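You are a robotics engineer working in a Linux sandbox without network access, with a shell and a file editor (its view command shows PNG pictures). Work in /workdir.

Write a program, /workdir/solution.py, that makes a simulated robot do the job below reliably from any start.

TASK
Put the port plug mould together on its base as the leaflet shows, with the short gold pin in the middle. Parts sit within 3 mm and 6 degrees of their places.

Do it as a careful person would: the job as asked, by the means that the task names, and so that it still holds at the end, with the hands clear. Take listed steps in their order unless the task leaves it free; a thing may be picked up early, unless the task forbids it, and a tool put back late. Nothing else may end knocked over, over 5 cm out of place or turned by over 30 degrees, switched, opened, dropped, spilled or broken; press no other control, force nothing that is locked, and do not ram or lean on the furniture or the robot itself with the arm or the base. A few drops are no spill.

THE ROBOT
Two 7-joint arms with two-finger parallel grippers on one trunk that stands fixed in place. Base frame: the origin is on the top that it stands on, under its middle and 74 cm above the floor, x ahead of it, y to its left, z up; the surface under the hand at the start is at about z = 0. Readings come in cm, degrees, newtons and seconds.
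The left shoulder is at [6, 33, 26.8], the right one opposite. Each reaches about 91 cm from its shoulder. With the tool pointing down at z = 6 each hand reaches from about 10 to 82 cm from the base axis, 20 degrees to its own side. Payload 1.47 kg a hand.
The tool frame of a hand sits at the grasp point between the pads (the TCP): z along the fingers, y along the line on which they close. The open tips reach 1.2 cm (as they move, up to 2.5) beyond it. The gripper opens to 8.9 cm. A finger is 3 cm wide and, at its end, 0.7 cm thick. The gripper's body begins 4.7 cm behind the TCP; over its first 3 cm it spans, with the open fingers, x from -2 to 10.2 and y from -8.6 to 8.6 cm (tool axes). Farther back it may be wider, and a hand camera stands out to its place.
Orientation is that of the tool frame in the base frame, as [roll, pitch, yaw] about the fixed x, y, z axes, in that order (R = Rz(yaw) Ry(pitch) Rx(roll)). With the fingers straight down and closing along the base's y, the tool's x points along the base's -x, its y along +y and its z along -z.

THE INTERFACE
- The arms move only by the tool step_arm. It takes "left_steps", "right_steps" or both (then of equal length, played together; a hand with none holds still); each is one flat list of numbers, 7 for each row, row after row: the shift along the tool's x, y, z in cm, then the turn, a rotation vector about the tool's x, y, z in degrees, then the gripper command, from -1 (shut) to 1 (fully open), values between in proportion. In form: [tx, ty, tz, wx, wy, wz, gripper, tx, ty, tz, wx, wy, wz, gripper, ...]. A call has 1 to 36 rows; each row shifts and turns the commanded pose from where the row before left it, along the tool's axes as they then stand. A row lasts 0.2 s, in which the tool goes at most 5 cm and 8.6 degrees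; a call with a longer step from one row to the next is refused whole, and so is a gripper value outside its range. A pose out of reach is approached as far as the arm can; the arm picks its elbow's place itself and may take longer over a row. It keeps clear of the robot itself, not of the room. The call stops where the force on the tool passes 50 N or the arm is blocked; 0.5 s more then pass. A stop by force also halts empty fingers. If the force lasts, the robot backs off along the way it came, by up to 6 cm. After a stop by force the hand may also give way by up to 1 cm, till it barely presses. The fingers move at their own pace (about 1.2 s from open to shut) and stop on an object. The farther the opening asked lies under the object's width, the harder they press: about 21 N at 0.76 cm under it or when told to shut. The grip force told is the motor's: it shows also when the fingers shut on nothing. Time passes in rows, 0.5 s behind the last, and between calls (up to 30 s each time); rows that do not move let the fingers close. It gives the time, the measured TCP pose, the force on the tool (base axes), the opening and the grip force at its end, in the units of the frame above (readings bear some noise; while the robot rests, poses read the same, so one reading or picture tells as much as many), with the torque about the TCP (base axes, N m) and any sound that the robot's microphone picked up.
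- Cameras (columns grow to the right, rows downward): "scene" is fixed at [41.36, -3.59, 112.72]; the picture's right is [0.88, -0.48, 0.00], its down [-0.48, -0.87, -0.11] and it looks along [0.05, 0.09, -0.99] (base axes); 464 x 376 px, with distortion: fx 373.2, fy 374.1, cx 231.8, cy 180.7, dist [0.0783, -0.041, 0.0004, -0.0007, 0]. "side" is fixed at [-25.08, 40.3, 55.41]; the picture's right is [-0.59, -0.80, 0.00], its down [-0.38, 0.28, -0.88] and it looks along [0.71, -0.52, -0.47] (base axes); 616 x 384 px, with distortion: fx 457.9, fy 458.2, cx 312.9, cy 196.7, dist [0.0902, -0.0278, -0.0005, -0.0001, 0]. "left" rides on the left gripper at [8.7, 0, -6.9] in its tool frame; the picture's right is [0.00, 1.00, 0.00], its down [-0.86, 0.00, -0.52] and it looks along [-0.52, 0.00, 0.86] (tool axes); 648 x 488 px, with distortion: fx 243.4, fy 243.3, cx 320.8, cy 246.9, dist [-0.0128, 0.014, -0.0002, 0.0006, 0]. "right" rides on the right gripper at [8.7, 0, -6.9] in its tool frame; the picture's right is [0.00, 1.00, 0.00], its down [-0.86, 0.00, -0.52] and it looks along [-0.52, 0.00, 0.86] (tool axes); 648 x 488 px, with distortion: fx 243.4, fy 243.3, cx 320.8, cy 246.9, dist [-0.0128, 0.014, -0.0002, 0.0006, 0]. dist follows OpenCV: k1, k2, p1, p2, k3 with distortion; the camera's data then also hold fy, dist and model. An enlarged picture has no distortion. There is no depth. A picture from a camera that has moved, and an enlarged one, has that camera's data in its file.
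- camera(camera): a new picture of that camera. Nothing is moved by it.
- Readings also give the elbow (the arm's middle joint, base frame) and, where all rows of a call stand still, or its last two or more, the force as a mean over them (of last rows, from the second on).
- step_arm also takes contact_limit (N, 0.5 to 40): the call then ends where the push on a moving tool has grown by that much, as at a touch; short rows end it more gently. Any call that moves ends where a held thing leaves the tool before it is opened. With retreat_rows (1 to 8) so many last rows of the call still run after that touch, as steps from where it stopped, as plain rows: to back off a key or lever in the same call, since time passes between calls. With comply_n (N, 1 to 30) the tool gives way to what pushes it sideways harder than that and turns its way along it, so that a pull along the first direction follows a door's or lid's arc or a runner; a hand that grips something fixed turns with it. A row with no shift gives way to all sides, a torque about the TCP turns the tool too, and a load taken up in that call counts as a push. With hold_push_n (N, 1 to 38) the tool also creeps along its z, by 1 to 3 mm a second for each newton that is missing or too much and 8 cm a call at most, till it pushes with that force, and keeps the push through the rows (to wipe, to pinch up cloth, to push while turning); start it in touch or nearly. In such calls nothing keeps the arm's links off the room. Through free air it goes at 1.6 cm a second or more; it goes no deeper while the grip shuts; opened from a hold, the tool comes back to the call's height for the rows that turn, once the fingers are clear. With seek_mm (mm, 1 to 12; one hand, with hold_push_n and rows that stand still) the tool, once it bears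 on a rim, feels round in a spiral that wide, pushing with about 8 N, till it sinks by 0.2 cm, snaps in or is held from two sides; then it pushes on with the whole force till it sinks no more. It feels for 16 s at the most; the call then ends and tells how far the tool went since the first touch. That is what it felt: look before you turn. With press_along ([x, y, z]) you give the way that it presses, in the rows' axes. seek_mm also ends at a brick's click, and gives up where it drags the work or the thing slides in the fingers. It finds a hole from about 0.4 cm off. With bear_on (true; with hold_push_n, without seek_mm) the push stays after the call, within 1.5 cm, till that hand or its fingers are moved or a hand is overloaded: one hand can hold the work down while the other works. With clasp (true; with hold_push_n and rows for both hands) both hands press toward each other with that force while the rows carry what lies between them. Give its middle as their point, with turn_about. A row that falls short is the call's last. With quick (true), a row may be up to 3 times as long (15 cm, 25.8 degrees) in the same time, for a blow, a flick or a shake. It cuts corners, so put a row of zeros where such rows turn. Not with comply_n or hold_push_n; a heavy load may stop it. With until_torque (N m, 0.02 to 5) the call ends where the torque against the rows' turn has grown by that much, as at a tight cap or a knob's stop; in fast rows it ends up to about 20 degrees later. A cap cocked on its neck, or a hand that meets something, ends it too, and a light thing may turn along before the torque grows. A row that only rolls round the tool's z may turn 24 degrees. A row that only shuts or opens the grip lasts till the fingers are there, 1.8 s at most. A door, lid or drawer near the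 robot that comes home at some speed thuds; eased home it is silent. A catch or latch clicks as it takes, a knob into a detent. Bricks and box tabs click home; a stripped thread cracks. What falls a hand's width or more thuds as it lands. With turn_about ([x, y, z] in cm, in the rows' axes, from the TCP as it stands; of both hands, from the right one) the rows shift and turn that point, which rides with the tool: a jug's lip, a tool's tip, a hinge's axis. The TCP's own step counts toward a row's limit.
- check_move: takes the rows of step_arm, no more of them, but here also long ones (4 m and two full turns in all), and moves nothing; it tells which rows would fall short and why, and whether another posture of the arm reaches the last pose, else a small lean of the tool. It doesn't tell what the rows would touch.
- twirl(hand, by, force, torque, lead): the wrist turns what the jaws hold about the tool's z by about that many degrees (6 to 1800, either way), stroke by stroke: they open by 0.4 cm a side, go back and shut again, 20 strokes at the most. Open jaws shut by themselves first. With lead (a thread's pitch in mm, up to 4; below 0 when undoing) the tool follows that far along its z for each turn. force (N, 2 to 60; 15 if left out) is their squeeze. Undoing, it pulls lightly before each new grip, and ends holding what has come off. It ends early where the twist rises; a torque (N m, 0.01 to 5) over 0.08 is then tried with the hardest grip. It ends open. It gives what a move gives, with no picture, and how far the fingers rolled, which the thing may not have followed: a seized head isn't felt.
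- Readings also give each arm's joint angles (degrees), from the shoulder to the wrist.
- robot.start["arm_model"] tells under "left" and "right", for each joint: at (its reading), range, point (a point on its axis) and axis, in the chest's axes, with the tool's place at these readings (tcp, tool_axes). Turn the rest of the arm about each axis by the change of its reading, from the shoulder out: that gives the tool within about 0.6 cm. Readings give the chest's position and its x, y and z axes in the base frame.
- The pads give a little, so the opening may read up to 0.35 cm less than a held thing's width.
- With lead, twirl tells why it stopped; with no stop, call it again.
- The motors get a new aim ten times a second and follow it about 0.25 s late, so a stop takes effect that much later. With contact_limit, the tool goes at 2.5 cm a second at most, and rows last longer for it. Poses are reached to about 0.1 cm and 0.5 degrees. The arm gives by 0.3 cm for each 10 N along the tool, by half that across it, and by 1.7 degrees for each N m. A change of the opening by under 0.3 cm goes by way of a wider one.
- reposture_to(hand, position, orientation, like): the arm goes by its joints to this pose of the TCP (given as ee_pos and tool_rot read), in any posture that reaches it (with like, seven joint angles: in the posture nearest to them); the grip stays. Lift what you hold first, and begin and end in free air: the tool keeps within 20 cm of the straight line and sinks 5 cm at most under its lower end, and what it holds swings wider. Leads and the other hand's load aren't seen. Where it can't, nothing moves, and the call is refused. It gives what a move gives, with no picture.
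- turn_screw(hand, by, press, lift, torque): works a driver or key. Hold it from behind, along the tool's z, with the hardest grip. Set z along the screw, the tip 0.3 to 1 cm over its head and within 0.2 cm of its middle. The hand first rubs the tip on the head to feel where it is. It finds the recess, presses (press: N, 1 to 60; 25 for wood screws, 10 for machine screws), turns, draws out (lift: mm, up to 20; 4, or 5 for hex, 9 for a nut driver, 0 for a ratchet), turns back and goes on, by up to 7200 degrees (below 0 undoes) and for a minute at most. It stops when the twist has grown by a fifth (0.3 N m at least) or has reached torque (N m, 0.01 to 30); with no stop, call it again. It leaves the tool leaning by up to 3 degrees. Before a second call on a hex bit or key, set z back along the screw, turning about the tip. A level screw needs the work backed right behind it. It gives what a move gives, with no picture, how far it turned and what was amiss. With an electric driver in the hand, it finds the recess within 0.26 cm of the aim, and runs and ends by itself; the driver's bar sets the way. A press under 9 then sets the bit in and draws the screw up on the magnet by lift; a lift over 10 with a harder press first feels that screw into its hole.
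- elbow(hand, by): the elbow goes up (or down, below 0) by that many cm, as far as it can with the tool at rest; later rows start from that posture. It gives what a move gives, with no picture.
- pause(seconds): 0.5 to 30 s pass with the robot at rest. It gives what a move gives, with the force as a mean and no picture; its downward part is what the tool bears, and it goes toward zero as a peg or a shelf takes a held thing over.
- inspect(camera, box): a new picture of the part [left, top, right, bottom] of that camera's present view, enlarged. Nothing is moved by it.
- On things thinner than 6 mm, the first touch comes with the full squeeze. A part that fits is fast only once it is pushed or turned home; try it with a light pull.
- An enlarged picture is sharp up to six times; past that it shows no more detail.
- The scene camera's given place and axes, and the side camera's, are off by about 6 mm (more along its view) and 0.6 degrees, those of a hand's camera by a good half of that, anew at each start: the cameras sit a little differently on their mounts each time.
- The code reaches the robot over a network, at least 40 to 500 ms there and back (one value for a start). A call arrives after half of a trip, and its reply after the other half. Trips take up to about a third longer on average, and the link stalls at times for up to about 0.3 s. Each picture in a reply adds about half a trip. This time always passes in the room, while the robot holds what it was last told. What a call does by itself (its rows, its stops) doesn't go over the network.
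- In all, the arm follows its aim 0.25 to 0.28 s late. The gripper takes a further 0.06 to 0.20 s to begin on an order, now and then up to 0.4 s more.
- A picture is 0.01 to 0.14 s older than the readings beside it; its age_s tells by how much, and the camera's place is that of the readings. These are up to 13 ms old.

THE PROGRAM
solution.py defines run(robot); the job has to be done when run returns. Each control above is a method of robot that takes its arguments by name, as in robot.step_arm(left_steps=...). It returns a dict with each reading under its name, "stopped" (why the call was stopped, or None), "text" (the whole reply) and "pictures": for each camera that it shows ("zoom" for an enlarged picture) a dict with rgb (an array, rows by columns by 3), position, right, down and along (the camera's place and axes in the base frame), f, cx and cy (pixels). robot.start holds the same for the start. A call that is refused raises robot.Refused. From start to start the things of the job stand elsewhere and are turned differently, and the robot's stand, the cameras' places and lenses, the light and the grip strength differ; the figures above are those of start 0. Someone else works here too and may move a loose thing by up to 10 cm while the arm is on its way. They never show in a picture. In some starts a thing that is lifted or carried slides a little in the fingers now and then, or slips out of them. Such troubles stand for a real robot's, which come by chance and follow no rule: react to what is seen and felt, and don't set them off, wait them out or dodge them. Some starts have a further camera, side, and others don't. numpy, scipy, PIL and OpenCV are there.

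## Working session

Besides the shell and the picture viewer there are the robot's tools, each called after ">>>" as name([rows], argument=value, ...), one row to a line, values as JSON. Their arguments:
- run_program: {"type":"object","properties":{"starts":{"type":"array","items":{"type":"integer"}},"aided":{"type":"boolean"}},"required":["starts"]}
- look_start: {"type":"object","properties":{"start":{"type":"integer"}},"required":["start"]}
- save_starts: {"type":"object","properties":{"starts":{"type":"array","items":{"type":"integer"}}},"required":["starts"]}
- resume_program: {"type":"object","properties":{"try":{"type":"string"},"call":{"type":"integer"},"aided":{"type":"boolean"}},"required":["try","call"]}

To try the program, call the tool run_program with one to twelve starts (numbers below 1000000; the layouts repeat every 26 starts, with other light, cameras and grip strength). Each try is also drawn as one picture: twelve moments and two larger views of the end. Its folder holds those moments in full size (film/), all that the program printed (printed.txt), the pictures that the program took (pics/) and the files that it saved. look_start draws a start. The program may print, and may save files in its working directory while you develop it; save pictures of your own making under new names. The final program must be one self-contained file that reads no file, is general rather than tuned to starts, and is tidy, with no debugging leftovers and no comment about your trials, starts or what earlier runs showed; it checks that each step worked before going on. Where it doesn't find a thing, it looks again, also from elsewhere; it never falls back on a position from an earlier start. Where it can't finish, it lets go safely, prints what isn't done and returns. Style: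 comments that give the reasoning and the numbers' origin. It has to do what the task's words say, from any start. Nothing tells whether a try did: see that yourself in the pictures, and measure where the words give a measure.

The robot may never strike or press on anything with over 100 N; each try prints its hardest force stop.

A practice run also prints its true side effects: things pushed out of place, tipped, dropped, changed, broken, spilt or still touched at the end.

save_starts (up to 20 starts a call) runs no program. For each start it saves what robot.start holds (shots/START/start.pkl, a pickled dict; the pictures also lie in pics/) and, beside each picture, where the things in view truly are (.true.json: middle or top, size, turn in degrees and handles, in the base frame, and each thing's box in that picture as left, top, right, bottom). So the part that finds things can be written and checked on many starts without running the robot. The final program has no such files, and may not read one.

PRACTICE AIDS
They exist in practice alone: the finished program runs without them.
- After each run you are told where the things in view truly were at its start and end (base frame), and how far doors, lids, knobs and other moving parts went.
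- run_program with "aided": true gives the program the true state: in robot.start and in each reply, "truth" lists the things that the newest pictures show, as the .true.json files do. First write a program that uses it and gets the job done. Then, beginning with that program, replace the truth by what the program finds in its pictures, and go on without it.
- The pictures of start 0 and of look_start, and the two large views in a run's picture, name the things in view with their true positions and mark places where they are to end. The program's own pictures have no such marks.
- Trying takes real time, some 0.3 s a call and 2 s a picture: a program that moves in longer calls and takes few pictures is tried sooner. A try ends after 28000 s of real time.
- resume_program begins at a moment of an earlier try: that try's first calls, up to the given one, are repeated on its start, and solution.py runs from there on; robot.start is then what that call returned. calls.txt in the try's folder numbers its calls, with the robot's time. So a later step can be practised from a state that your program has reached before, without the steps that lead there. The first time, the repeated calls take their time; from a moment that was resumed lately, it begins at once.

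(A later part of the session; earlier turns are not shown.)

```bash
cd /workdir; cat src/40_plan.py src/50_rig.py
```

```text
# ---------------------------------------------------------------------------
# Planning: ways for one arm that keep clear of the room, the robot and the parts
# ---------------------------------------------------------------------------

DOWN = turn("y", 180)
CARRY_HEIGHT = 14.5     # loads and finger tips travel 3 cm over the pillars
TIP_CLEARANCE = 0.18    # between the finger tips and what a part rests on: the arm's error in height
BENT = 33               # degrees of the fourth joint; at 23 the arm is straight and can't be steered


class Space:
    """What one arm must keep clear of. Its gaps are what is left over the margins, in cm."""

    def __init__(self, chain, table, room, other_arm, things):
        self.chain, self.to_table = chain, inverse(table)
        self.room, self.other_arm = room, other_arm
        self.mould = Thing(Shape([(-10, 10, -5, 5, 0, 13)]), table)
        self.tall = [thing for thing in things if moved(thing.pose, thing.shape.corners())[:, 2].max() > 5]
        self.loose = np.vstack([moved(thing.pose, thing.shape.skin()) for thing in things])
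        # The margins stand for what is not known of the places: of the mast, the leaflet and the other arm.
        balls = [np.insert(moved(thing.pose, thing.shape.skin()), 3, 0.5 if thing.shape is MAST else 1.2, axis=1)
                 for thing in room]
        balls += [MAST.balls + (0, 0, 0, 1.2), other_arm[0].shape.balls + (0, 0, 0, 3)]
        balls.append(np.insert(moved(other_arm[1].pose, other_arm[1].shape.corners()), 3, 5, axis=1))
        self.balls = np.vstack(balls)

    def _walls(self, points):
        local = moved(self.to_table, points)
        return np.minimum(TABLE_HIGH[1] - local[..., 1], local[..., 0] - TABLE_LOW[0])

    def arm_gaps(self, postures, hand):
        link, radii = self.chain.link_of, self.chain.radii
        centres = self.chain.balls(postures)
        moving = centres[:, link >= 2]
        gaps = [self._walls(moving) - 1.5, moving[..., 2] - 6, self.mould.distance(moving) - 1.5]
        gaps += [thing.distance(moving) - 1.5 for thing in self.room + self.tall]
        gaps += [thing.distance(moving) - 3 for thing in self.other_arm]
        gaps = (np.min(gaps, 0) - radii[link >= 2]).min(1)
        # The wrist and the hand against the same arm's foot and shoulder.
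        near, far = link <= 2, link >= 5
        apart = length(centres[:, near, None] - centres[:, None, far]) - radii[near, None] - radii[far]
        tools = self.chain.tools(postures)
        to_hand = hand.distance((centres[:, link <= 3] - tools[:, None, :3, 3]) @ tools[:, :3, :3]) - radii[link <= 3]
        return np.min([gaps, apart.min((1, 2)) - 1, to_hand.min(1) - 1.5], 0)

    def hand_gaps(self, tools, hand, margin):
        """The margin is the one to keep from the parts. Gaps over 2 cm all read 2."""
        corners = hand.corners()
        placed = corners @ tools[:, :3, :3].transpose(0, 2, 1) + tools[:, None, :3, 3]
        gaps = np.minimum(self._walls(placed).min(1) - 1.5, 2)
        # The tips may come close to the table, so it only counts once they would touch.
        gaps[placed[..., 2].min(1) < 0.1] = -1
        balls = np.vstack([self.balls, np.insert(self.loose, 3, margin, axis=1)])
        reach = balls[:, 3:] + 2
        within = ((balls[:, :3] > placed.min((0, 1)) - reach) & (balls[:, :3] < placed.max((0, 1)) + reach)).all(1)
        balls, reach = balls[within], reach[within]
        for i, tool in enumerate(tools):
            local = (balls[:, :3] - tool[:3, 3]) @ tool[:3, :3]
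            close = ((local > corners.min(0) - reach) & (local < corners.max(0) + reach)).all(1)
            if close.any():
                gaps[i] = min(gaps[i], (hand.distance(local[close]) - balls[close, 3]).min())
        return gaps

    def allowed(self, postures):
        """Which postures are well away from those that the controller has turned down."""
        return (np.abs(postures[:, None] - self.chain.refused).max(2) > 6).all(1)

    def route(self, start, goal, hand, chance):
        """Postures to pass, with straight joint moves between them; None if there is no way."""
        ends = np.array([start, goal])
        # An end that is already inside a margin only asks that the way gets no worse than that.
        arm_floor = min(0, self.arm_gaps(ends, hand).min() - 0.2)
        hand_floor = min(0, self.hand_gaps(self.chain.tools(ends), hand, 2).min() - 0.2)
        lowest = min(CARRY_HEIGHT - 1, self._lowest(ends, hand).min() - 0.5)

        def free(postures):
            good = (self._lowest(postures, hand) > lowest) & (self.arm_gaps(postures, hand) > arm_floor)
            good &= self.allowed(postures) & (postures[:, 3] > BENT) | (np.abs(postures - start).max(1) < 12)
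            if good.any():
                good[good] = self.hand_gaps(self.chain.tools(postures[good]), hand, 2) > hand_floor
            return good

        def advance(a, b):
            """How far a straight move from a gets toward b."""
            way = np.linspace(a, b, 3 + int(np.abs((b - a) * JOINT_SWEEP).sum() / 3))
            for at in range(1, len(way), 12):
                good = free(way[at:at + 12])
                if not good.all():
                    return way[max(at + good.argmin() - 2, 0)], False
            return b, True

        def shortened(way):
            """The way without its start, and without every posture that it can do without."""
            kept, at = [], 0
            while at < len(way) - 1:
                at = next(i for i in range(len(way) - 1, at, -1) if i == at + 1 or advance(way[at], way[i])[1])
                kept.append(way[at])
            return kept

        # Mostly the straight way does, or one with the upper arm raised a little at its ends.
        for lift in np.outer((0, 5, 12, 22), (0, -1, 0, 0, 0, 0, 0)):
            way = [start, start + lift, goal + lift, goal]
            if all(advance(a, b)[1] for a, b in zip(way, way[1:])):
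                return shortened(way)
        # Else a tree grows from each end, by turns toward a random posture and toward the other, till they meet.
        trees, low, high = ([[start]], [[goal]]), self.chain.range[:, 0] + 12, self.chain.range[:, 1] - 12
        mine = [start]
        for count in range(300):
            other = min(trees[1 - count % 2], key=lambda way: length((way[-1] - mine[-1]) * JOINT_SWEEP))
            end, met = advance(other[-1], mine[-1])
            if met:
                return shortened(other + mine[::-1] if count % 2 else mine + other[::-1])
            trees[1 - count % 2].append(other + [end])
            spread = chance.normal(size=7) * JOINT_SPREAD * chance.uniform(0.3, 1 + count / 100)
            via = np.clip(start + chance.random() * (goal - start) + spread, low, high)
            near = min(trees[1 - count % 2], key=lambda way: length((way[-1] - via) * JOINT_SWEEP))
            mine = near + [advance(near[-1], via)[0]]
            trees[1 - count % 2].append(mine)
        return None

    def _lowest(self, postures, hand):
        tools = self.chain.tools(postures)
        return (tools[:, 2, :3] @ hand.corners().T).min(1) + tools[:, 2, 3]

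    def postures(self, tools, hand, now, chance=None):
        """Postures that reach the tool poses, as (cost, which pose, posture), the best first.

        They are plain elbow-up ones; with chance, any that random guesses lead to.
        """
        if not len(tools):
            return []
        if chance is None:
            which = np.tile(np.arange(len(tools)), 7)
            guesses = self.chain.guesses(tools[which], np.repeat((0, 20, -20, 45, -45, 75, -75), len(tools)))
        else:
            which = np.arange(400) % len(tools)
            guesses = self.chain.guesses(tools[which], 0) + chance.normal(size=(400, 7)) * (35, 25, 50, 20, 80, 40, 60)
        found, good = self.chain.solve(tools[which], guesses, swivel=chance is not None)
        # The wrist is straight at 0 of its sixth joint.
        good &= self.allowed(found) & (found[:, 3] > BENT + 3) & (np.abs(found[:, 5]) > 12) & (np.abs(found[:, ::2]).max(1) < 155)
        if not good.any():
            return []
        found, which = found[good], which[good]
        gaps = self.arm_gaps(found, hand)
        costs = (np.abs(found[:, 2]) / 40 + np.abs(found[:, 4]) / 120 + np.maximum(np.abs(found[:, 6]) - 100, 0) / 25
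                 + np.maximum(55 - found[:, 3], 0) / 10 + np.maximum(found[:, 3] - 155, 0) / 10
                 + np.maximum(3 - gaps, 0) + np.abs((found - now) * JOINT_SWEEP).sum(1) / 150)
        return [(costs[i], which[i], found[i]) for i in np.argsort(costs) if gaps[i] > 0]

    def follow(self, posture, tools, hand):
        """The posture after the tool has passed these poses, or None if the arm can't or would touch."""
        way = [posture]
        for tool in tools:
            found, good = self.chain.solve(tool[None], [way[-1]])
            if not good[0] or found[0, 3] < BENT:
                return None
            way.append(found[0])
        way = np.array(way)
        return way[-1] if self.arm_gaps(way, hand).min() > 0 and self.allowed(way).all() else None


# Roughly how far each joint swings the hand, in cm for a degree; and how widely to try it for a way round.
JOINT_SWEEP = np.array([1.0, 1.0, 0.7, 0.8, 0.4, 0.4, 0.2])
JOINT_SPREAD = np.array([20, 20, 25, 25, 20, 20, 30])


class Hold:
    """A part's pose in the tool frame, and its width between the pads."""

    def __init__(self, kind, pose, width):
        self.kind, self.pose, self.width = kind, pose, width

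    def tool(self, pose):
        """Where the tool is when the part is at that pose."""
        return pose @ inverse(self.pose)

    def laden(self, hand):
        """The hand's shape with a box round the part."""
        corners = moved(self.pose, self.kind.shape.corners())
        return Shape(np.vstack([hand.boxes, [np.column_stack([corners.min(0), corners.max(0)])]]))


def pad_points(tool, width):
    return moved(tool, grid(spaced(-1.6, 1.6, 0.1), [0], finger_tips(width) - spaced(0, 4, 0.1)))


def standing_hold(kind, tilt, width, yaw=0):
    """A hold on a standing part, evenly about its middle. The hand leans by tilt, its camera upward."""
    tool = turn("z", yaw) @ DOWN @ turn("y", tilt)
    pad = pad_points(tool, width)
    # A leaning pad touches with a corner only, so it goes deeper where the part allows.
    deepest = max(kind.height - kind.bite - abs(tilt) / 45 * (kind is not INSERT), TIP_CLEARANCE)
    rise = deepest - pad[:, 2].min()
    touching = pad[pad[:, 2] + rise <= kind.height]
    return Hold(kind, inverse(shift(*-touching[:, :2].mean(0), rise) @ tool), width)


def corner_hold(kind, tilt):
    """A hold with the pads' upper corners, which keeps the hand farthest from what stands behind the part."""
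    tool = DOWN @ turn("y", tilt)
    # The pads' ends cross the part's axis at this height, 0.6 cm or more from their corners.
    crossing = kind.height - kind.bite * math.cos(math.radians(tilt)) ** 2
    along = min(2.6, (crossing - TIP_CLEARANCE) / math.sin(math.radians(abs(tilt))))
    point = moved(tool, (math.copysign(along - 1.6, tilt), 0, finger_tips(kind.width)))
    return Hold(kind, inverse(shift(*-point) @ shift(z=crossing) @ tool), kind.width)


def pressing_hold(kind, tilt):
    """The finger tips set on a flat part's top, 3.2 cm apart: that suits the ring as well as the plates."""
    tool = DOWN @ turn("y", tilt)
    point = moved(tool, (-1.6 * np.sign(tilt), 0, finger_tips(3.2)))
    spot = Kind("spot", Shape(rods=[(0, 0, 0.1, 0, kind.height)]), ())
    return Hold(spot, inverse(shift(*-point) @ shift(z=kind.height) @ tool), 3.2)


def lying_hold(kind, tilt):
    """A hold on the top end of a lying part, with the hand leaning toward that end; None if it is too slight.

    Leaning by over 30 degrees, the hand can stand the part up, so the pads must then stay over its foot.
    """
    lying, tool = kind.rests[1], turn("z", 180 * (tilt < 0)) @ DOWN @ turn("y", tilt)
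    tool = shift(z=TIP_CLEARANCE - pad_points(tool, kind.width)[:, 2].min()) @ tool
    for along in np.arange(-3, 8, 0.05):
        pad = pad_points(inverse(lying) @ shift(along) @ tool, kind.width)
        # The part's x points down, so these points cover its axis.
        bite = kind.height - pad[pad[:, 0] > 0, 2].min(initial=99)
        if bite <= kind.bite and (abs(tilt) <= 30 or pad[:, 2].min() > TIP_CLEARANCE):
            return Hold(kind, inverse(shift(along) @ tool) @ lying, kind.width) if bite > 0.5 else None
    return None


def holds(part):
    """The ways to hold a part as it rests, in groups from the surest to the least sure."""
    kind = part.kind
    if not part.upright:
        return [[hold] for hold in (lying_hold(kind, tilt) for tilt in (60, 66, 54, -36, 0, 25, -20)) if hold]
    # The spacer block is also narrow enough along the mould's long way.
    ways = [(kind.width, 0)] + [(2.6, 90), (2.6, 270)] * (kind is SPACER)
    groups = [[standing_hold(kind, tilt, *way) for tilt in tilts for way in ways]
              for tilts in ((0,), (15, -15), (30, -30), (45,), (60,))]
    return groups + [[corner_hold(kind, tilt) for tilt in (-22, -32, 37)]] * kind.round


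class Visit:
    """A checked way for a hand to a part's pose: to the posture, straight to the knee, then plumb down.

    high and knee are shifts from where the way ends; at the knee the finger tips are just over the part.
    """

    def __init__(self, cost, hand, pose, hold, opening, posture, high, knee):
        self.cost, self.hand, self.pose, self.hold, self.opening = cost, hand, pose, hold, opening
        self.posture, self.high, self.knee = posture, high, knee


def best_visit(space, hand, now, poses, hold, margin=0.25, plays=(0.75, 0.45), chance=None, plumb=False):
    """The best of the part's poses at which this hand can take it up or set it down, or None.

    plays are the gaps to try between each open pad and the part.
    """
    best = None
    poses, tools = np.array(poses), np.array([hold.tool(pose) for pose in poses])
    within = length(tools[:, :3, 3] - WRIST * tools[:, :3, 2] - space.chain.shoulder) < WRIST_REACH
    if not within.any():
        return None
    poses, tools = poses[within], tools[within]
    shut = space.hand_gaps(tools, gripper(hold.width), margin)
    for play in plays:
        opening = min(hold.width + 2 * play, FULL_OPENING)
        shape = gripper(opening)
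        gaps = np.minimum(shut, space.hand_gaps(tools, shape, margin))
        free = np.flatnonzero(gaps > 0)
        options = [(cost + 2 * max(1 - gaps[free[i]], 0) + 4 * (plays[0] - play), free[i], posture)
                   for cost, i, posture in space.postures(tools[free], shape, now, chance)]
        for cost, i, posture in sorted(options, key=lambda option: option[0])[:20]:
            if best and cost > best.cost:
                break
            for knee, high in ways_up(tools[i], hold, space.mould.pose[:2, 3])[:1 if plumb else None]:
                line = np.array([shift(*offset) @ tools[i] for offset in (knee / 2, *np.linspace(knee, high, 13))])
                # Straight up, a part stays within its own outline; on a slant it needs checking.
                swept = hold.laden(shape) if high[:2].any() else shape
                top = space.follow(posture, line[1::4], shape)
                if top is not None and space.hand_gaps(line, swept, margin).min() > 0:
                    best = Visit(cost, hand, poses[i], hold, opening, top, high, knee)
                    break
    return best


def ways_up(tool, hold, middle):
    """Knees and ends of ways up to carrying height: plumb, or slanting toward the table's middle or the wrist."""
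    heights = moved(tool @ hold.pose, hold.kind.shape.corners())[:, 2]
    tips = moved(tool, gripper(hold.width).corners())[:, 2].min()
    knee = np.array([0, 0, heights.max() + 1 - tips])
    rise = max(CARRY_HEIGHT - min(tips, heights.min()), 5)
    inward, back = middle - tool[:2, 3], -tool[:2, 2]
    slants = [np.zeros(2)]
    if length(back) > 0.1:
        slants += [back * 0.6, back * 1.3]
    if length(inward) > 20:
        slants += [turn("z", aside)[:2, :2] @ inward / length(inward) * share
                   for aside, share in ((0, 0.3), (0, 0.8), (0, 1.6), (35, 1.2), (-35, 1.2))]
    return [(knee, np.append(slant * (rise - knee[2]), rise)) for slant in slants]


# ---------------------------------------------------------------------------
# The robot's controls, in terms of poses
# ---------------------------------------------------------------------------

class Setback(Exception):
    """A step didn't work out; the job takes a fresh look and tries it again."""


class Stuck(Exception):
    """There is nothing more to try."""


class Rig:
    def __init__(self, robot):
        self.robot, self.now = robot, robot.start
        self.chains = {hand: Chain(robot.start, hand) for hand in HANDS}
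        self.aims = {hand: self.tool(hand) for hand in HANDS}
        self.samples = dict.fromkeys(HANDS, 1)    # how many readings the aim is known from
        self.rested = robot.start    # the last reply that came from a pause
        self.openings = dict.fromkeys(HANDS, FULL_OPENING)
        self.screens = [Thing(MAST)]    # fixed things that stand in the cameras' way
        self.mounts = {camera: np.eye(4) for camera in robot.start["pictures"]}
        self.first = {camera: View(picture, np.eye(4), self._blockers(camera))
                      for camera, picture in robot.start["pictures"].items()}
        self.lenses = {hand: inverse(self.tool(hand)) @ self.first[hand].told for hand in HANDS}

    def tool(self, hand):
        return frame(Rotation.from_euler("xyz", self.now[hand + "_tool_rot"], degrees=True).as_matrix(),
                     self.now[hand + "_ee_pos"])

    def posture(self, hand):
        return np.array(self.now[hand + "_joint angles"], float)

    def width(self, hand):
        return float(np.clip(self.now[hand + "_gripper_width"], 0, FULL_OPENING))

    def body(self, hand, shape=gripper):
        """The arm and its hand as things."""
        chain = self.chains[hand]
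        balls = np.column_stack([chain.balls(self.posture(hand)[None])[0], chain.radii])
        return [Thing(Shape(balls=balls)), Thing(shape(self.width(hand)), self.tool(hand))]

    def _blockers(self, camera):
        return self.screens + [thing for hand in HANDS
                               for thing in self.body(hand, fingers_and_nose if hand == camera else gripper)]

    def look(self, camera, points=None):
        """A new picture: the whole view, or one enlarged round these points (None if they are out of sight)."""
        first = self.first[camera]
        if self.now is not self.rested:
            self.rest()
        # A picture's own data put a hand's camera up to 1.5 mm from where the readings do. The arm is
        # commanded by the readings, so those are what count.
        told = self.tool(camera) @ self.lenses[camera] if camera in HANDS else first.told
        if points is None:
            picture = self.robot.camera(camera=camera)["pictures"][camera]
        else:
            local = moved(inverse(told @ self.mounts[camera]), points)
            pixels = first.f * local[:, :2] / np.maximum(local[:, 2:], 1) + first.centre
            if not ((local[:, 2] > 1) & (pixels > 0).all(1) & (pixels < first.size).all(1)).any():
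                return None
            low, high = np.clip([pixels.min(0), pixels.max(0)], 0, first.size)
            # Pictures are sharp up to six times.
            size = first.size * np.clip(((high - low + 12) / first.size).max(), 1 / 6, 0.98)
            corner = np.clip((low + high - size) / 2, 0, first.size - size)
            box = [int(n) for n in (*corner, *(corner + size))]
            picture = self.robot.inspect(camera=camera, box=box)["pictures"]["zoom"]
        return View(picture, self.mounts[camera], self._blockers(camera), first.wood[:2], told)

    def look_at(self, camera, *things, border=1.0):
        corners = np.vstack([moved(thing.pose, thing.shape.corners()) for thing in things])
        return self.look(camera, (corners[:, None] + grid([-border, border], [-border, border], [0])).reshape(-1, 3))

    def rest(self):
        """Lets the arm settle, and takes new readings."""
        self.now = self.rested = self.robot.pause(seconds=0.5)

    def felt(self, hand):
        """The force on the resting hand, as a mean over half a second."""
        self.rest()
        return np.array(self.now[hand + "_force"], float)

    def rows(self, hand, poses, **options):
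        """Takes the aim through these poses, one to a row. Gives why the arm stopped, or None."""
        command = 2 * self.openings[hand] / FULL_OPENING - 1
        for at in range(0, len(poses), 36):
            way, numbers = [self.aims[hand], *poses[at:at + 36]], []
            for before, after in zip(way, way[1:]):
                step = inverse(before) @ after
                numbers += [*step[:3, 3], *twist(step), command]
            self.now = self.robot.step_arm(**{hand + "_steps": [float(n) for n in numbers]}, **options)
            tool, stop = self.tool(hand), self.now["stopped"]
            short = length(way[-1][:3, 3] - tool[:3, 3]) > 0.6
            if "on the row's line" in self.now["text"]:
                # After a touch the aim stays on the way, as far along as the tool got.
                fine = [a + (b - a) * share for a, b in zip(way, way[1:]) for share in np.linspace(0, 1, 21)]
                nearest = min(fine, key=lambda pose: length(pose[:3, 3] - tool[:3, 3]))
                self.aims[hand] = frame(Rotation.from_matrix(nearest[:3, :3]).as_matrix(), nearest[:3, 3])
            elif stop or short or set(options) - {"contact_limit"}:
                self.aims[hand], self.samples[hand] = tool, 0
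            else:
                self.aims[hand] = way[-1]
            if stop or short:
                return stop or "the hand fell short"
        return None

    def line(self, hand, goal, pace=2.5, **options):
        """Moves straight to the goal, at about pace cm a row; a fast move sets off and ends gently."""
        start = self.aims[hand]
        way = np.append(goal[:3, 3] - start[:3, 3], np.radians(twist(goal @ inverse(start))))
        count = math.ceil(max(length(way[:3]) / pace, math.degrees(length(way[3:])) / 6, 1))
        steps = [0.3, 0.6] + [1] * (count - 1) + [0.6, 0.3] if count > 1 and pace > 1 else [1] * count
        shares = np.cumsum(steps) / np.sum(steps)
        return self.rows(hand, [nudged(start, way * share, start[:3, 3]) for share in shares], **options)

    def sample(self, hand):
        """Learns from the free hand's pose where its aim is.

        The joints go in steps, which put the hand some 0.5 mm off its aim at random; so one reading counts only in part.
        """
        self.samples[hand] = min(self.samples[hand] + 1, 5)
        tool, aim = self.tool(hand), self.aims[hand]
        error = np.append((tool - aim)[:3, 3], np.radians(twist(tool @ inverse(aim))))
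        self.aims[hand] = nudged(aim, error / self.samples[hand], aim[:3, 3])

    def open(self, hand, opening):
        """Opens or shuts the fingers; a row that does only that lasts till they are there."""
        self.openings[hand] = min(opening, FULL_OPENING)
        self.rows(hand, [self.aims[hand]])

    def swing(self, hand, goal, pieces=1):
        """A straight joint move, cut into pieces that reposture_to takes as they are. Gives why it stopped, or None."""
        chain, start = self.chains[hand], self.posture(hand)
        for count in range(pieces, 9):
            places = chain.tools(np.linspace(start, goal, 8 * count + 1))[:, :3, 3]
            arcs = [places[8 * i:8 * i + 9] for i in range(count)]
            # It picks another way if the tool would stray 20 cm from the line or sink 5 cm under its lower end.
            if all(length(arc - np.linspace(arc[0], arc[-1], 9)).max() < 12
                   and arc[:, 2].min() > arc[::8, 2].min() - 3 for arc in arcs):
                break
        for posture in np.linspace(start, goal, count + 1)[1:]:
            tool = chain.tools(posture[None])[0]
            try:
                self.now = self.robot.reposture_to(
                    hand=hand, position=tool[:3, 3].tolist(), like=posture.tolist(),
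                    orientation=Rotation.from_matrix(tool[:3, :3]).as_euler("xyz", degrees=True).tolist())
            except self.robot.Refused as refusal:
                if pieces == 1:
                    return self.swing(hand, goal, min(3 * count, 8))
                chain.refuse(posture)
                return str(refusal)
            if self.now["stopped"]:
                self.aims[hand], self.samples[hand] = self.tool(hand), 0
                return self.now["stopped"]
            self.aims[hand], self.samples[hand] = tool, 3
        return None
```

```bash
cd /workdir; cat src/60_scene.py src/65_choose.py
```

```text
# ---------------------------------------------------------------------------
# Knowing where everything is, and getting about in it
# ---------------------------------------------------------------------------

# Upper arm upright, hand high and turned a little inward: clear of the wall and of the other arm's work.
PARKED = np.array([15.0, 0, 0, 55, 0, 115, 0])
# The most telling colours and the largest things first, so that their likes aren't taken for smaller ones.
LOOSE_KINDS = (RACK, CAVITY, COVER, RETAINER, CORE, EJECTOR, SPACER, RING, BUSH, INSERT, SPRING)
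PINS = (GOLD_PIN, STEEL_PIN)


class Scene:
    def __init__(self, robot):
        self.rig = Rig(robot)
        self.chance = np.random.default_rng(0)
        self.base = Part(BASE, None)
        self.room = []
        self.loose, self.placed = [], []
        self.hand = None                 # the one at work; the other is parked
        self.held = self.hold = None     # the part in it, and how it sits there
        self.last_seen = {}              # where each kind of part last went missing
        self.fallen = set()              # the kinds of which a part may be lying on its side

    @property
    def table(self):
        """The base's pose, with y toward the wall."""
        return self.base.pose

    def things(self, *but):
        return [thing for thing in [self.base] + self.placed + self.loose if thing not in but]

    def forget(self, *parts):
        self.loose = [part for part in self.loose if part not in parts]

    def rebase(self, pose):
        """Takes a new measure of the base; what has been placed on it goes along."""
        change = pose @ inverse(self.table)
        for part in [self.base] + self.placed:
            part.pose = change @ part.pose

    # -- getting about ------------------------------------------------------

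    def space(self, hand, *but, other_parked=False):
        other = HANDS[hand == "left"]
        body = self.rig.body(other)
        if other_parked:
            chain = self.rig.chains[other]
            body = [Thing(Shape(balls=np.column_stack([chain.balls(PARKED[None])[0], chain.radii]))),
                    Thing(gripper(FULL_OPENING), chain.tools(PARKED[None])[0])]
        return Space(self.rig.chains[hand], self.table, self.room, body, self.things(*but))

    def travel(self, hand, posture):
        """Takes the arm to a posture by a checked way, with the other arm parked."""
        if posture is not PARKED:
            self.park(HANDS[hand == "left"])
            self.hand = hand
        shape = gripper(self.rig.width(hand))
        if self.held and hand == self.hand:
            shape = self.hold.laden(shape)
        route = self.space(hand).route(self.rig.posture(hand), posture, shape, self.chance)
        if route is None:
            self.rig.chains[hand].refuse(posture)
            raise Setback(f"no way for the {hand} arm")
        for via in route:
            stop = self.rig.swing(hand, via)
            if stop:
                raise Setback(stop)

    def park(self, hand):
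        if length(self.rig.tool(hand)[:3, 3] - self.rig.chains[hand].tools(PARKED[None])[0, :3, 3]) > 3:
            self.travel(hand, PARKED)

    def aim_camera(self, hand, point, distance, stances):
        """Brings the hand's camera to look at the point, from the best of the stances (heading, tilt).

        At heading 0 the camera is on the hand's far side. Gives whether one of them could be reached.
        """
        rig = self.rig
        away = point - rig.chains[hand].shoulder
        tools = []
        for heading, tilt in stances:
            tool = turn("z", math.degrees(math.atan2(away[1], away[0])) + 180 + heading) @ DOWN @ turn("y", tilt)
            lens = tool @ rig.lenses[hand]
            tools.append(shift(*(point - distance * lens[:3, 2] - lens[:3, 3])) @ tool)
        tools, shape = np.array(tools), gripper(rig.width(hand))
        space = self.space(hand, other_parked=True)
        tools = tools[space.hand_gaps(tools, shape, 2) > 0]
        options = space.postures(tools, shape, rig.posture(hand))
        try:
            if options:
                self.travel(hand, options[0][2])
        except Setback:
            return False
        return bool(options)

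    # -- the fixed things ---------------------------------------------------

    def find_room(self):
        """Finds the base and the leaflet; the wall and the table's edges follow from them."""
        rig = self.rig
        views = rig.first
        for attempt in range(3):
            found = [(settle(BASE, pose, view), camera) for camera, view in views.items()
                     for pose in spots(BASE, np.eye(4), view, (10, -50), (90, 50), 3)]
            # The hand cameras are nearer and better placed than the fixed ones, so they come first.
            found = [(f.share + (camera in HANDS), f.pose) for f, camera in found if f.share > 0.6 and f.count > 180]
            base = max(found, key=lambda f: f[0])[1] if found else None
            leaflet = None if base is None else find_leaflet(base, [views[c] for c in views if c != "side"])
            if leaflet is not None:
                self.base.pose = base if (inverse(base) @ leaflet)[1, 3] > 0 else base @ turn("z", 180)
                self.room = [Thing(LEAFLET, leaflet @ LEAFLET_STANCE), Thing(LEAFLET_FOOT, leaflet), Thing(MAST)]
                rig.screens = self.room
                return
            # Nothing is known of the room yet, but straight up is free, and gives a wider view.
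            for hand in HANDS:
                rig.line(hand, shift(z=6) @ rig.aims[hand])
            views = {camera: rig.look(camera) for camera in views}
        raise Setback("the base and the leaflet are not to be seen")

    def calibrate(self, hand):
        """Finds how the hand's camera really sits, from the base seen from all round.

        Turning the hand shows the camera's offset; leaning it and changing the distance show its tilt.
        """
        rig, views = self.rig, []
        self.park(HANDS[hand == "left"])
        rig.open(hand, FULL_OPENING)
        base = Thing(BASE.shape, self.base.resting())
        for heading, tilt, distance in ((-110, 0, 27), (-55, -25, 36), (0, 0, 25), (0, 20, 38), (55, -25, 26), (110, 0, 34)):
            stances = [(heading + change, tilt) for change in (0, -20, 20)]
            if self.aim_camera(hand, moved(self.table, (0, 0, 4)), distance, stances):
                views.append(rig.look_at(hand, base))
        for reach in (1.0, 0.2):
            found = fit(base, views, freedom(xy=1, z=0.05, yaw=2), self.loose + self.placed, reach, mount=rig.mounts[hand])
            base.pose = found.pose
        if len(views) < 3 or found.share < 0.55:
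            rig.mounts[hand][:] = np.eye(4)
            raise Setback(f"the {hand} camera could not be calibrated")
        self.rebase(base.pose)

    # -- the loose things ---------------------------------------------------

    def missing(self):
        """The kinds of which some part is not accounted for."""
        known = [part.kind for part in self.loose + self.placed + [self.held] if part]
        wanted = [RACK] + [step.kind for step in STEPS]
        return [kind for kind in LOOSE_KINDS + PINS if known.count(kind) < wanted.count(kind)]

    def on_table(self, place):
        local = moved(inverse(self.table), place)[..., :2]
        return (local > TABLE_LOW).all(-1) & (local < TABLE_HIGH).all(-1)

    def overlaps(self, part, depth=0.4):
        skin = moved(part.pose, part.shape.skin())
        return any(thing.distance(skin).min() < -depth or thing.distance(part.middle[None])[0] < 0
                   for thing in self.things(part) + self.room)

    def bears_out(self, part, found, view):
        """Whether the view shows the part there. True fits have 0.7 and more of their edges, false ones under 0.5."""
        return found.share > 0.6 and found.count > 20 and colour_share(part, view, self.things(part)) > 0.35

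    def spot_parts(self, camera, wide=None):
        """Looks for the missing parts from where the camera is: the whole view first, then each likely spot closely."""
        if self.missing():
            wide = wide or self.rig.look(camera)
        for kind in self.missing():
            # Pins stand in the rack only.
            for rest in kind.rests[kind in PINS:1 + (kind in self.fallen)]:
                self.spot_kind(camera, wide, kind, rest)
        self.spot_pins(camera)

    def spot_kind(self, camera, wide, kind, rest):
        corners = moved(self.table, grid(*zip(TABLE_LOW, TABLE_HIGH), [0]))[:, :2]
        for rough in spots(kind, rest, wide, corners.min(0), corners.max(0), 12):
            middle = np.append(Part(kind, rough).middle[:2], 0.3)
            if kind not in self.missing():
                return
            if not self.on_table(middle) or any(t.distance(middle[None])[0] < 0.3 for t in self.things() + self.room):
                continue
            view = self.rig.look_at(camera, Thing(kind.shape, rough), border=3)
            if view is not None:
                # A small patch of colour tells little of a part's heading.
                swing = 15 if kind.radius > 4 else 180 if kind.round else 90
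                found = settle(kind, rough, view, self.things(), swing=swing)
                part = Part(kind, found.pose)
                if self.bears_out(part, found, view) and not self.overlaps(part):
                    self.loose.append(part)

    def spot_pins(self, camera):
        rack = next((part for part in self.loose if part.kind is RACK), None)
        if rack is None or not set(PINS) & set(self.missing()) or not self.refit(camera, rack):
            return
        for x, y in RACK_HOLES:
            pose = rack.pose @ shift(x, y, RACK_FLOOR)
            if any(length(part.pose[:3, 3] - pose[:3, 3]) < 1 for part in self.loose):
                continue
            view = self.rig.look_at(camera, Thing(STEEL_PIN.shape, pose))
            for kind in PINS:
                if view is not None and kind in self.missing():
                    found = settle(kind, pose, view, self.things(), radius=0.4)
                    part = Part(kind, found.pose, RACK_FLOOR)
                    if self.bears_out(part, found, view):
                        self.loose.append(part)
                        break

    def refit(self, camera, part):
        """Looks closely at a loose part. Gives whether it is there, or None if it is hidden; if gone, it is forgotten."""
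        others = self.things(part)
        view = self.rig.look_at(camera, part)
        if view is None or len(outline(part, view, others)[0]) <= 20:
            return None
        found = settle(part.kind, part.resting(), view, others, radius=0.8, swing=3)
        if found.share > 0.55:
            part.pose = found.pose
            return True
        self.last_seen[part.kind] = part.middle
        self.forget(part, *[pin for pin in self.loose if part.kind is RACK and pin.foot == RACK_FLOOR])
        return False

    def check_round(self, hand, place):
        """Makes sure that the parts round a place are still where they were; one may have been moved by 10 cm."""
        wide = self.rig.look(hand)
        for part in list(self.loose):
            others = self.things(part)
            if part.distance(place[None])[0] < 20 and len(outline(part, wide, others)[0]) > 20:
                found = fit(part, [wide], freedom(xy=0.2, yaw=1), others)
                if not self.bears_out(Part(part.kind, found.pose), found, wide):
                    self.refit(hand, part)
        known = len(self.loose)
        self.spot_parts(hand, wide)
        for part in self.loose[known:]:
            if part.distance(place[None])[0] < 15:
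                raise Setback(f"the {part.kind.name} has turned up in a new place")

    def survey(self, kind=None):
        """Looks over the table, from one place after another, till every part is found, or one of this kind.

        The search for one kind begins where it went missing, and goes round a second time from nearer by.
        """
        # Over the table's middle and its ends, then round the mast, which hides much.
        stations = [*moved(self.table, [(0, 5, 0), (30, 0, 0), (-30, 0, 0), (40, 20, 0), (-40, 20, 0), (40, -20, 0),
                                        (-40, -20, 0)]), *np.array([(8, 0, 0), (0, 12, 0), (0, -12, 0)])]
        rounds = [(48, (-25, -10)), (34, (10, 25))][:2 if kind else 1]
        plan = list(itertools.product(rounds, stations))
        if kind in self.last_seen:
            place = self.last_seen[kind] * (1, 1, 0)
            plan = [(way, place) for way in rounds[::-1]] + sorted(plan, key=lambda p: (-p[0][0], length(p[1] - place)))
        for (distance, tilts), point in plan:
            if any(part.kind is kind for part in self.loose) or not self.missing():
                return
            stances = list(itertools.product(range(-120, 121, 30), tilts))
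            if any(self.aim_camera(hand, point, distance, stances) for hand in sorted(HANDS, key=lambda h: h != self.hand)):
                self.spot_parts(self.hand)


# ---------------------------------------------------------------------------
# Choosing how to get a part to its seat
# ---------------------------------------------------------------------------

class Move:
    """What to do next with a part. After the visit up it is seated, or set down by the visit down, or drawn along a way."""

    def __init__(self, part, up, down=None, way=None, cost=0.0):
        self.part, self.up, self.down, self.way, self.cost = part, up, down, way, cost


class Planner(Scene):
    def visit(self, hand, part, poses, hold, **options):
        space = self.space(hand, part, other_parked=True)
        return best_visit(space, hand, self.rig.posture(hand), poses, hold, **options)

    def seat_visit(self, hand, step, hold):
        """The way to set a part on its seat from that hold, or None."""
        # Only the bush and the ring stand clear of pins and pillars; all else is held from the long sides.
        yaws = range(0, 360, 30 if step.kind in (BUSH, RING) else 180)
        seats = [self.table @ flat(step.x, 0, yaw, step.foot) for yaw in yaws]
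        return self.visit(hand, None, seats, hold, margin=0.05, plays=(0.4,), plumb=True)

    def free_places(self, hand, part):
        """A few new places for the part, well apart, with room for the fingers, and handy for this arm."""
        room = max(part.kind.radius, part.kind.height / 2) + 3
        spans = [np.arange(low + room + 5, high - room - 5, 2) for low, high in zip(TABLE_LOW, TABLE_HIGH)]
        places = moved(self.table, grid(*spans, [0.2]))
        feet = [Thing(Shape(rods=[(*chain.shoulder[:2], 12, 0, 30)])) for chain in self.rig.chains.values()]
        gaps = np.min([thing.distance(places) for thing in self.things(part)]
                      + [thing.distance(places) - 4 for thing in self.room + feet], 0) - room
        # The arm is most at ease about 48 cm from its shoulder; the nearer the base, the shorter the carry.
        costs = (np.abs(length(places[:, :2] - self.rig.chains[hand].shoulder[:2]) - 48)
                 + 0.3 * length(places - self.table[:3, 3]) - 2 * np.minimum(gaps, 4))
        chosen = [part.middle[:2]]
        for place in places[gaps > 0][np.argsort(costs[gaps > 0]), :2]:
            if len(chosen) <= 5 and length(place - chosen).min() > 10:
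                chosen.append(place)
        return chosen[1:]

    def table_visit(self, hand, step, part, hold, moves=1):
        """The way to set the part down from that hold, where so many more moves can seat it; or None."""
        rest = part.kind.rests[moves - 1]
        # A part that is to lie must also point the right way, so its headings are tried in turn.
        headings = np.arange(0, 360, 20).reshape(1 if moves == 1 else 9, -1)
        for place, yaws in itertools.product(self.free_places(hand, part), headings):
            visit = self.visit(hand, part, [flat(*place, yaw) @ rest for yaw in yaws], hold)
            if visit and self.plan(step, part, moves, visit.pose):
                return visit
        return None

    def plan(self, step, part, moves, pose=None, chance=None):
        """The first of so many moves that end with the part on its seat, or None.

        pose is where an earlier move would leave the part; with chance, any posture may take it up.
        """
        resting = part if pose is None else Part(part.kind, pose)
        for rank, group in enumerate(holds(resting)):
            options = []
            for hold, hand in itertools.product(group, HANDS):
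                up = self.visit(hand, part, resting.twins(), hold, chance=chance)
                down = up and (self.seat_visit(hand, step, hold) if moves == 1
                               else self.table_visit(hand, step, part, hold, moves - 1))
                if down:
                    # A change of hands takes a little longer.
                    cost = 3 * rank + up.cost + down.cost + (hand != self.hand)
                    options.append(Move(part, up, down if moves > 1 else None, cost=cost))
            if options:
                return min(options, key=lambda move: move.cost)
        return None

    def drag_ways(self, step, part):
        """A few free shifts along the table after which the part can be taken up."""
        pose, ways = part.resting(), []
        inward = math.degrees(math.atan2(*(self.table - pose)[1::-1, 3]))
        skin, others = moved(pose, part.shape.skin()), self.things(part) + self.room
        for distance, aside in itertools.product((6, 10, 14, 19), (0, 25, -25, 50, -50, 75, -75, 100, -100)):
            way = moved(turn("z", inward + aside), (distance, 0, 0))
            swept = np.vstack([skin + way * share for share in spaced(0, 1, 1 / distance)])
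            gaps = np.min([thing.distance(swept) for thing in others], 0)
            # The way must keep 0.6 cm from all else, or as much as the part has now.
            if len(ways) < 5 and gaps.min() > min(0.6, gaps[:len(skin)].min() - 0.1) and self.on_table(swept).all():
                # One cm short must do as well, since the part lags a little.
                if any(self.plan(step, part, moves, shift(*way * (1 - 1 / distance)) @ pose) for moves in (1, 2)):
                    ways.append(way)
        return ways

    def plan_drag(self, step, part, chance):
        """A move that draws a flat part, by pressing on its top, to where it can be taken up; or None."""
        ways = self.drag_ways(step, part) if len(part.kind.rests) == 1 else []
        # The tips may press anywhere along a plate, the nearer its middle the better.
        end = max(part.shape.corners()[:, 0].max() - 2.5, 0)
        for along, tilt, hand in itertools.product(dict.fromkeys((0, end, -end)), (0, 25, -25, 45, 60), HANDS):
            hold, space = pressing_hold(part.kind, tilt), self.space(hand, part, other_parked=True)
            poses, shape = [part.resting() @ flat(along, 0, yaw) for yaw in range(0, 360, 15)], gripper(hold.width)
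            while poses and ways:
                visit = best_visit(space, hand, self.rig.posture(hand), poses, hold, plays=(0,), chance=chance)
                if visit is None:
                    break
                tool = hold.tool(visit.pose)
                low = space.follow(visit.posture, [shift(*visit.knee) @ tool, tool], shape)
                for way in ways if low is not None else ():
                    line = np.array([shift(*(way * share)) @ tool for share in spaced(0, 1, 0.1)])
                    if space.hand_gaps(line, shape, 0.25).min() > 0 and space.follow(low, line[2::2], shape) is not None:
                        return Move(part, visit, way=way)
                poses = [pose for pose in poses if not np.array_equal(pose, visit.pose)]
        return None

    def best_move(self, step, parts, chance):
        """The fewest moves come first; a lying part may need a third, to be turned round before it is stood up."""
        for moves in (1, 2, 3):
            options = [self.plan(step, part, moves, chance=chance) for part in parts if moves < 3 or not part.upright]
            if any(options):
                return min(filter(None, options), key=lambda move: move.cost)
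        return next(filter(None, (self.plan_drag(step, part, chance) for part in parts)), None)

    def choose(self, step):
        """The next move toward this step: with one of its parts, or else with a neighbour that is in the way."""
        parts = [part for part in self.loose if part.kind is step.kind]
        near = sorted(((min(other.distance(part.middle[None])[0] for part in parts), i, other)
                       for i, other in enumerate(self.loose) if other.kind not in (step.kind, RACK, *PINS)))
        for chance in (None, self.chance):
            move = self.best_move(step, parts, chance)
            for gap, _, other in near[:3]:
                if move is None and gap < 18:
                    self.forget(other)
                    helps = self.best_move(step, parts, chance)
                    self.loose.append(other)
                    move = helps and self.plan(next(later for later in STEPS if later.kind is other.kind), other, 2)
            if move:
                return move
        raise Setback(f"no way to take up the {step.kind.name}")
```

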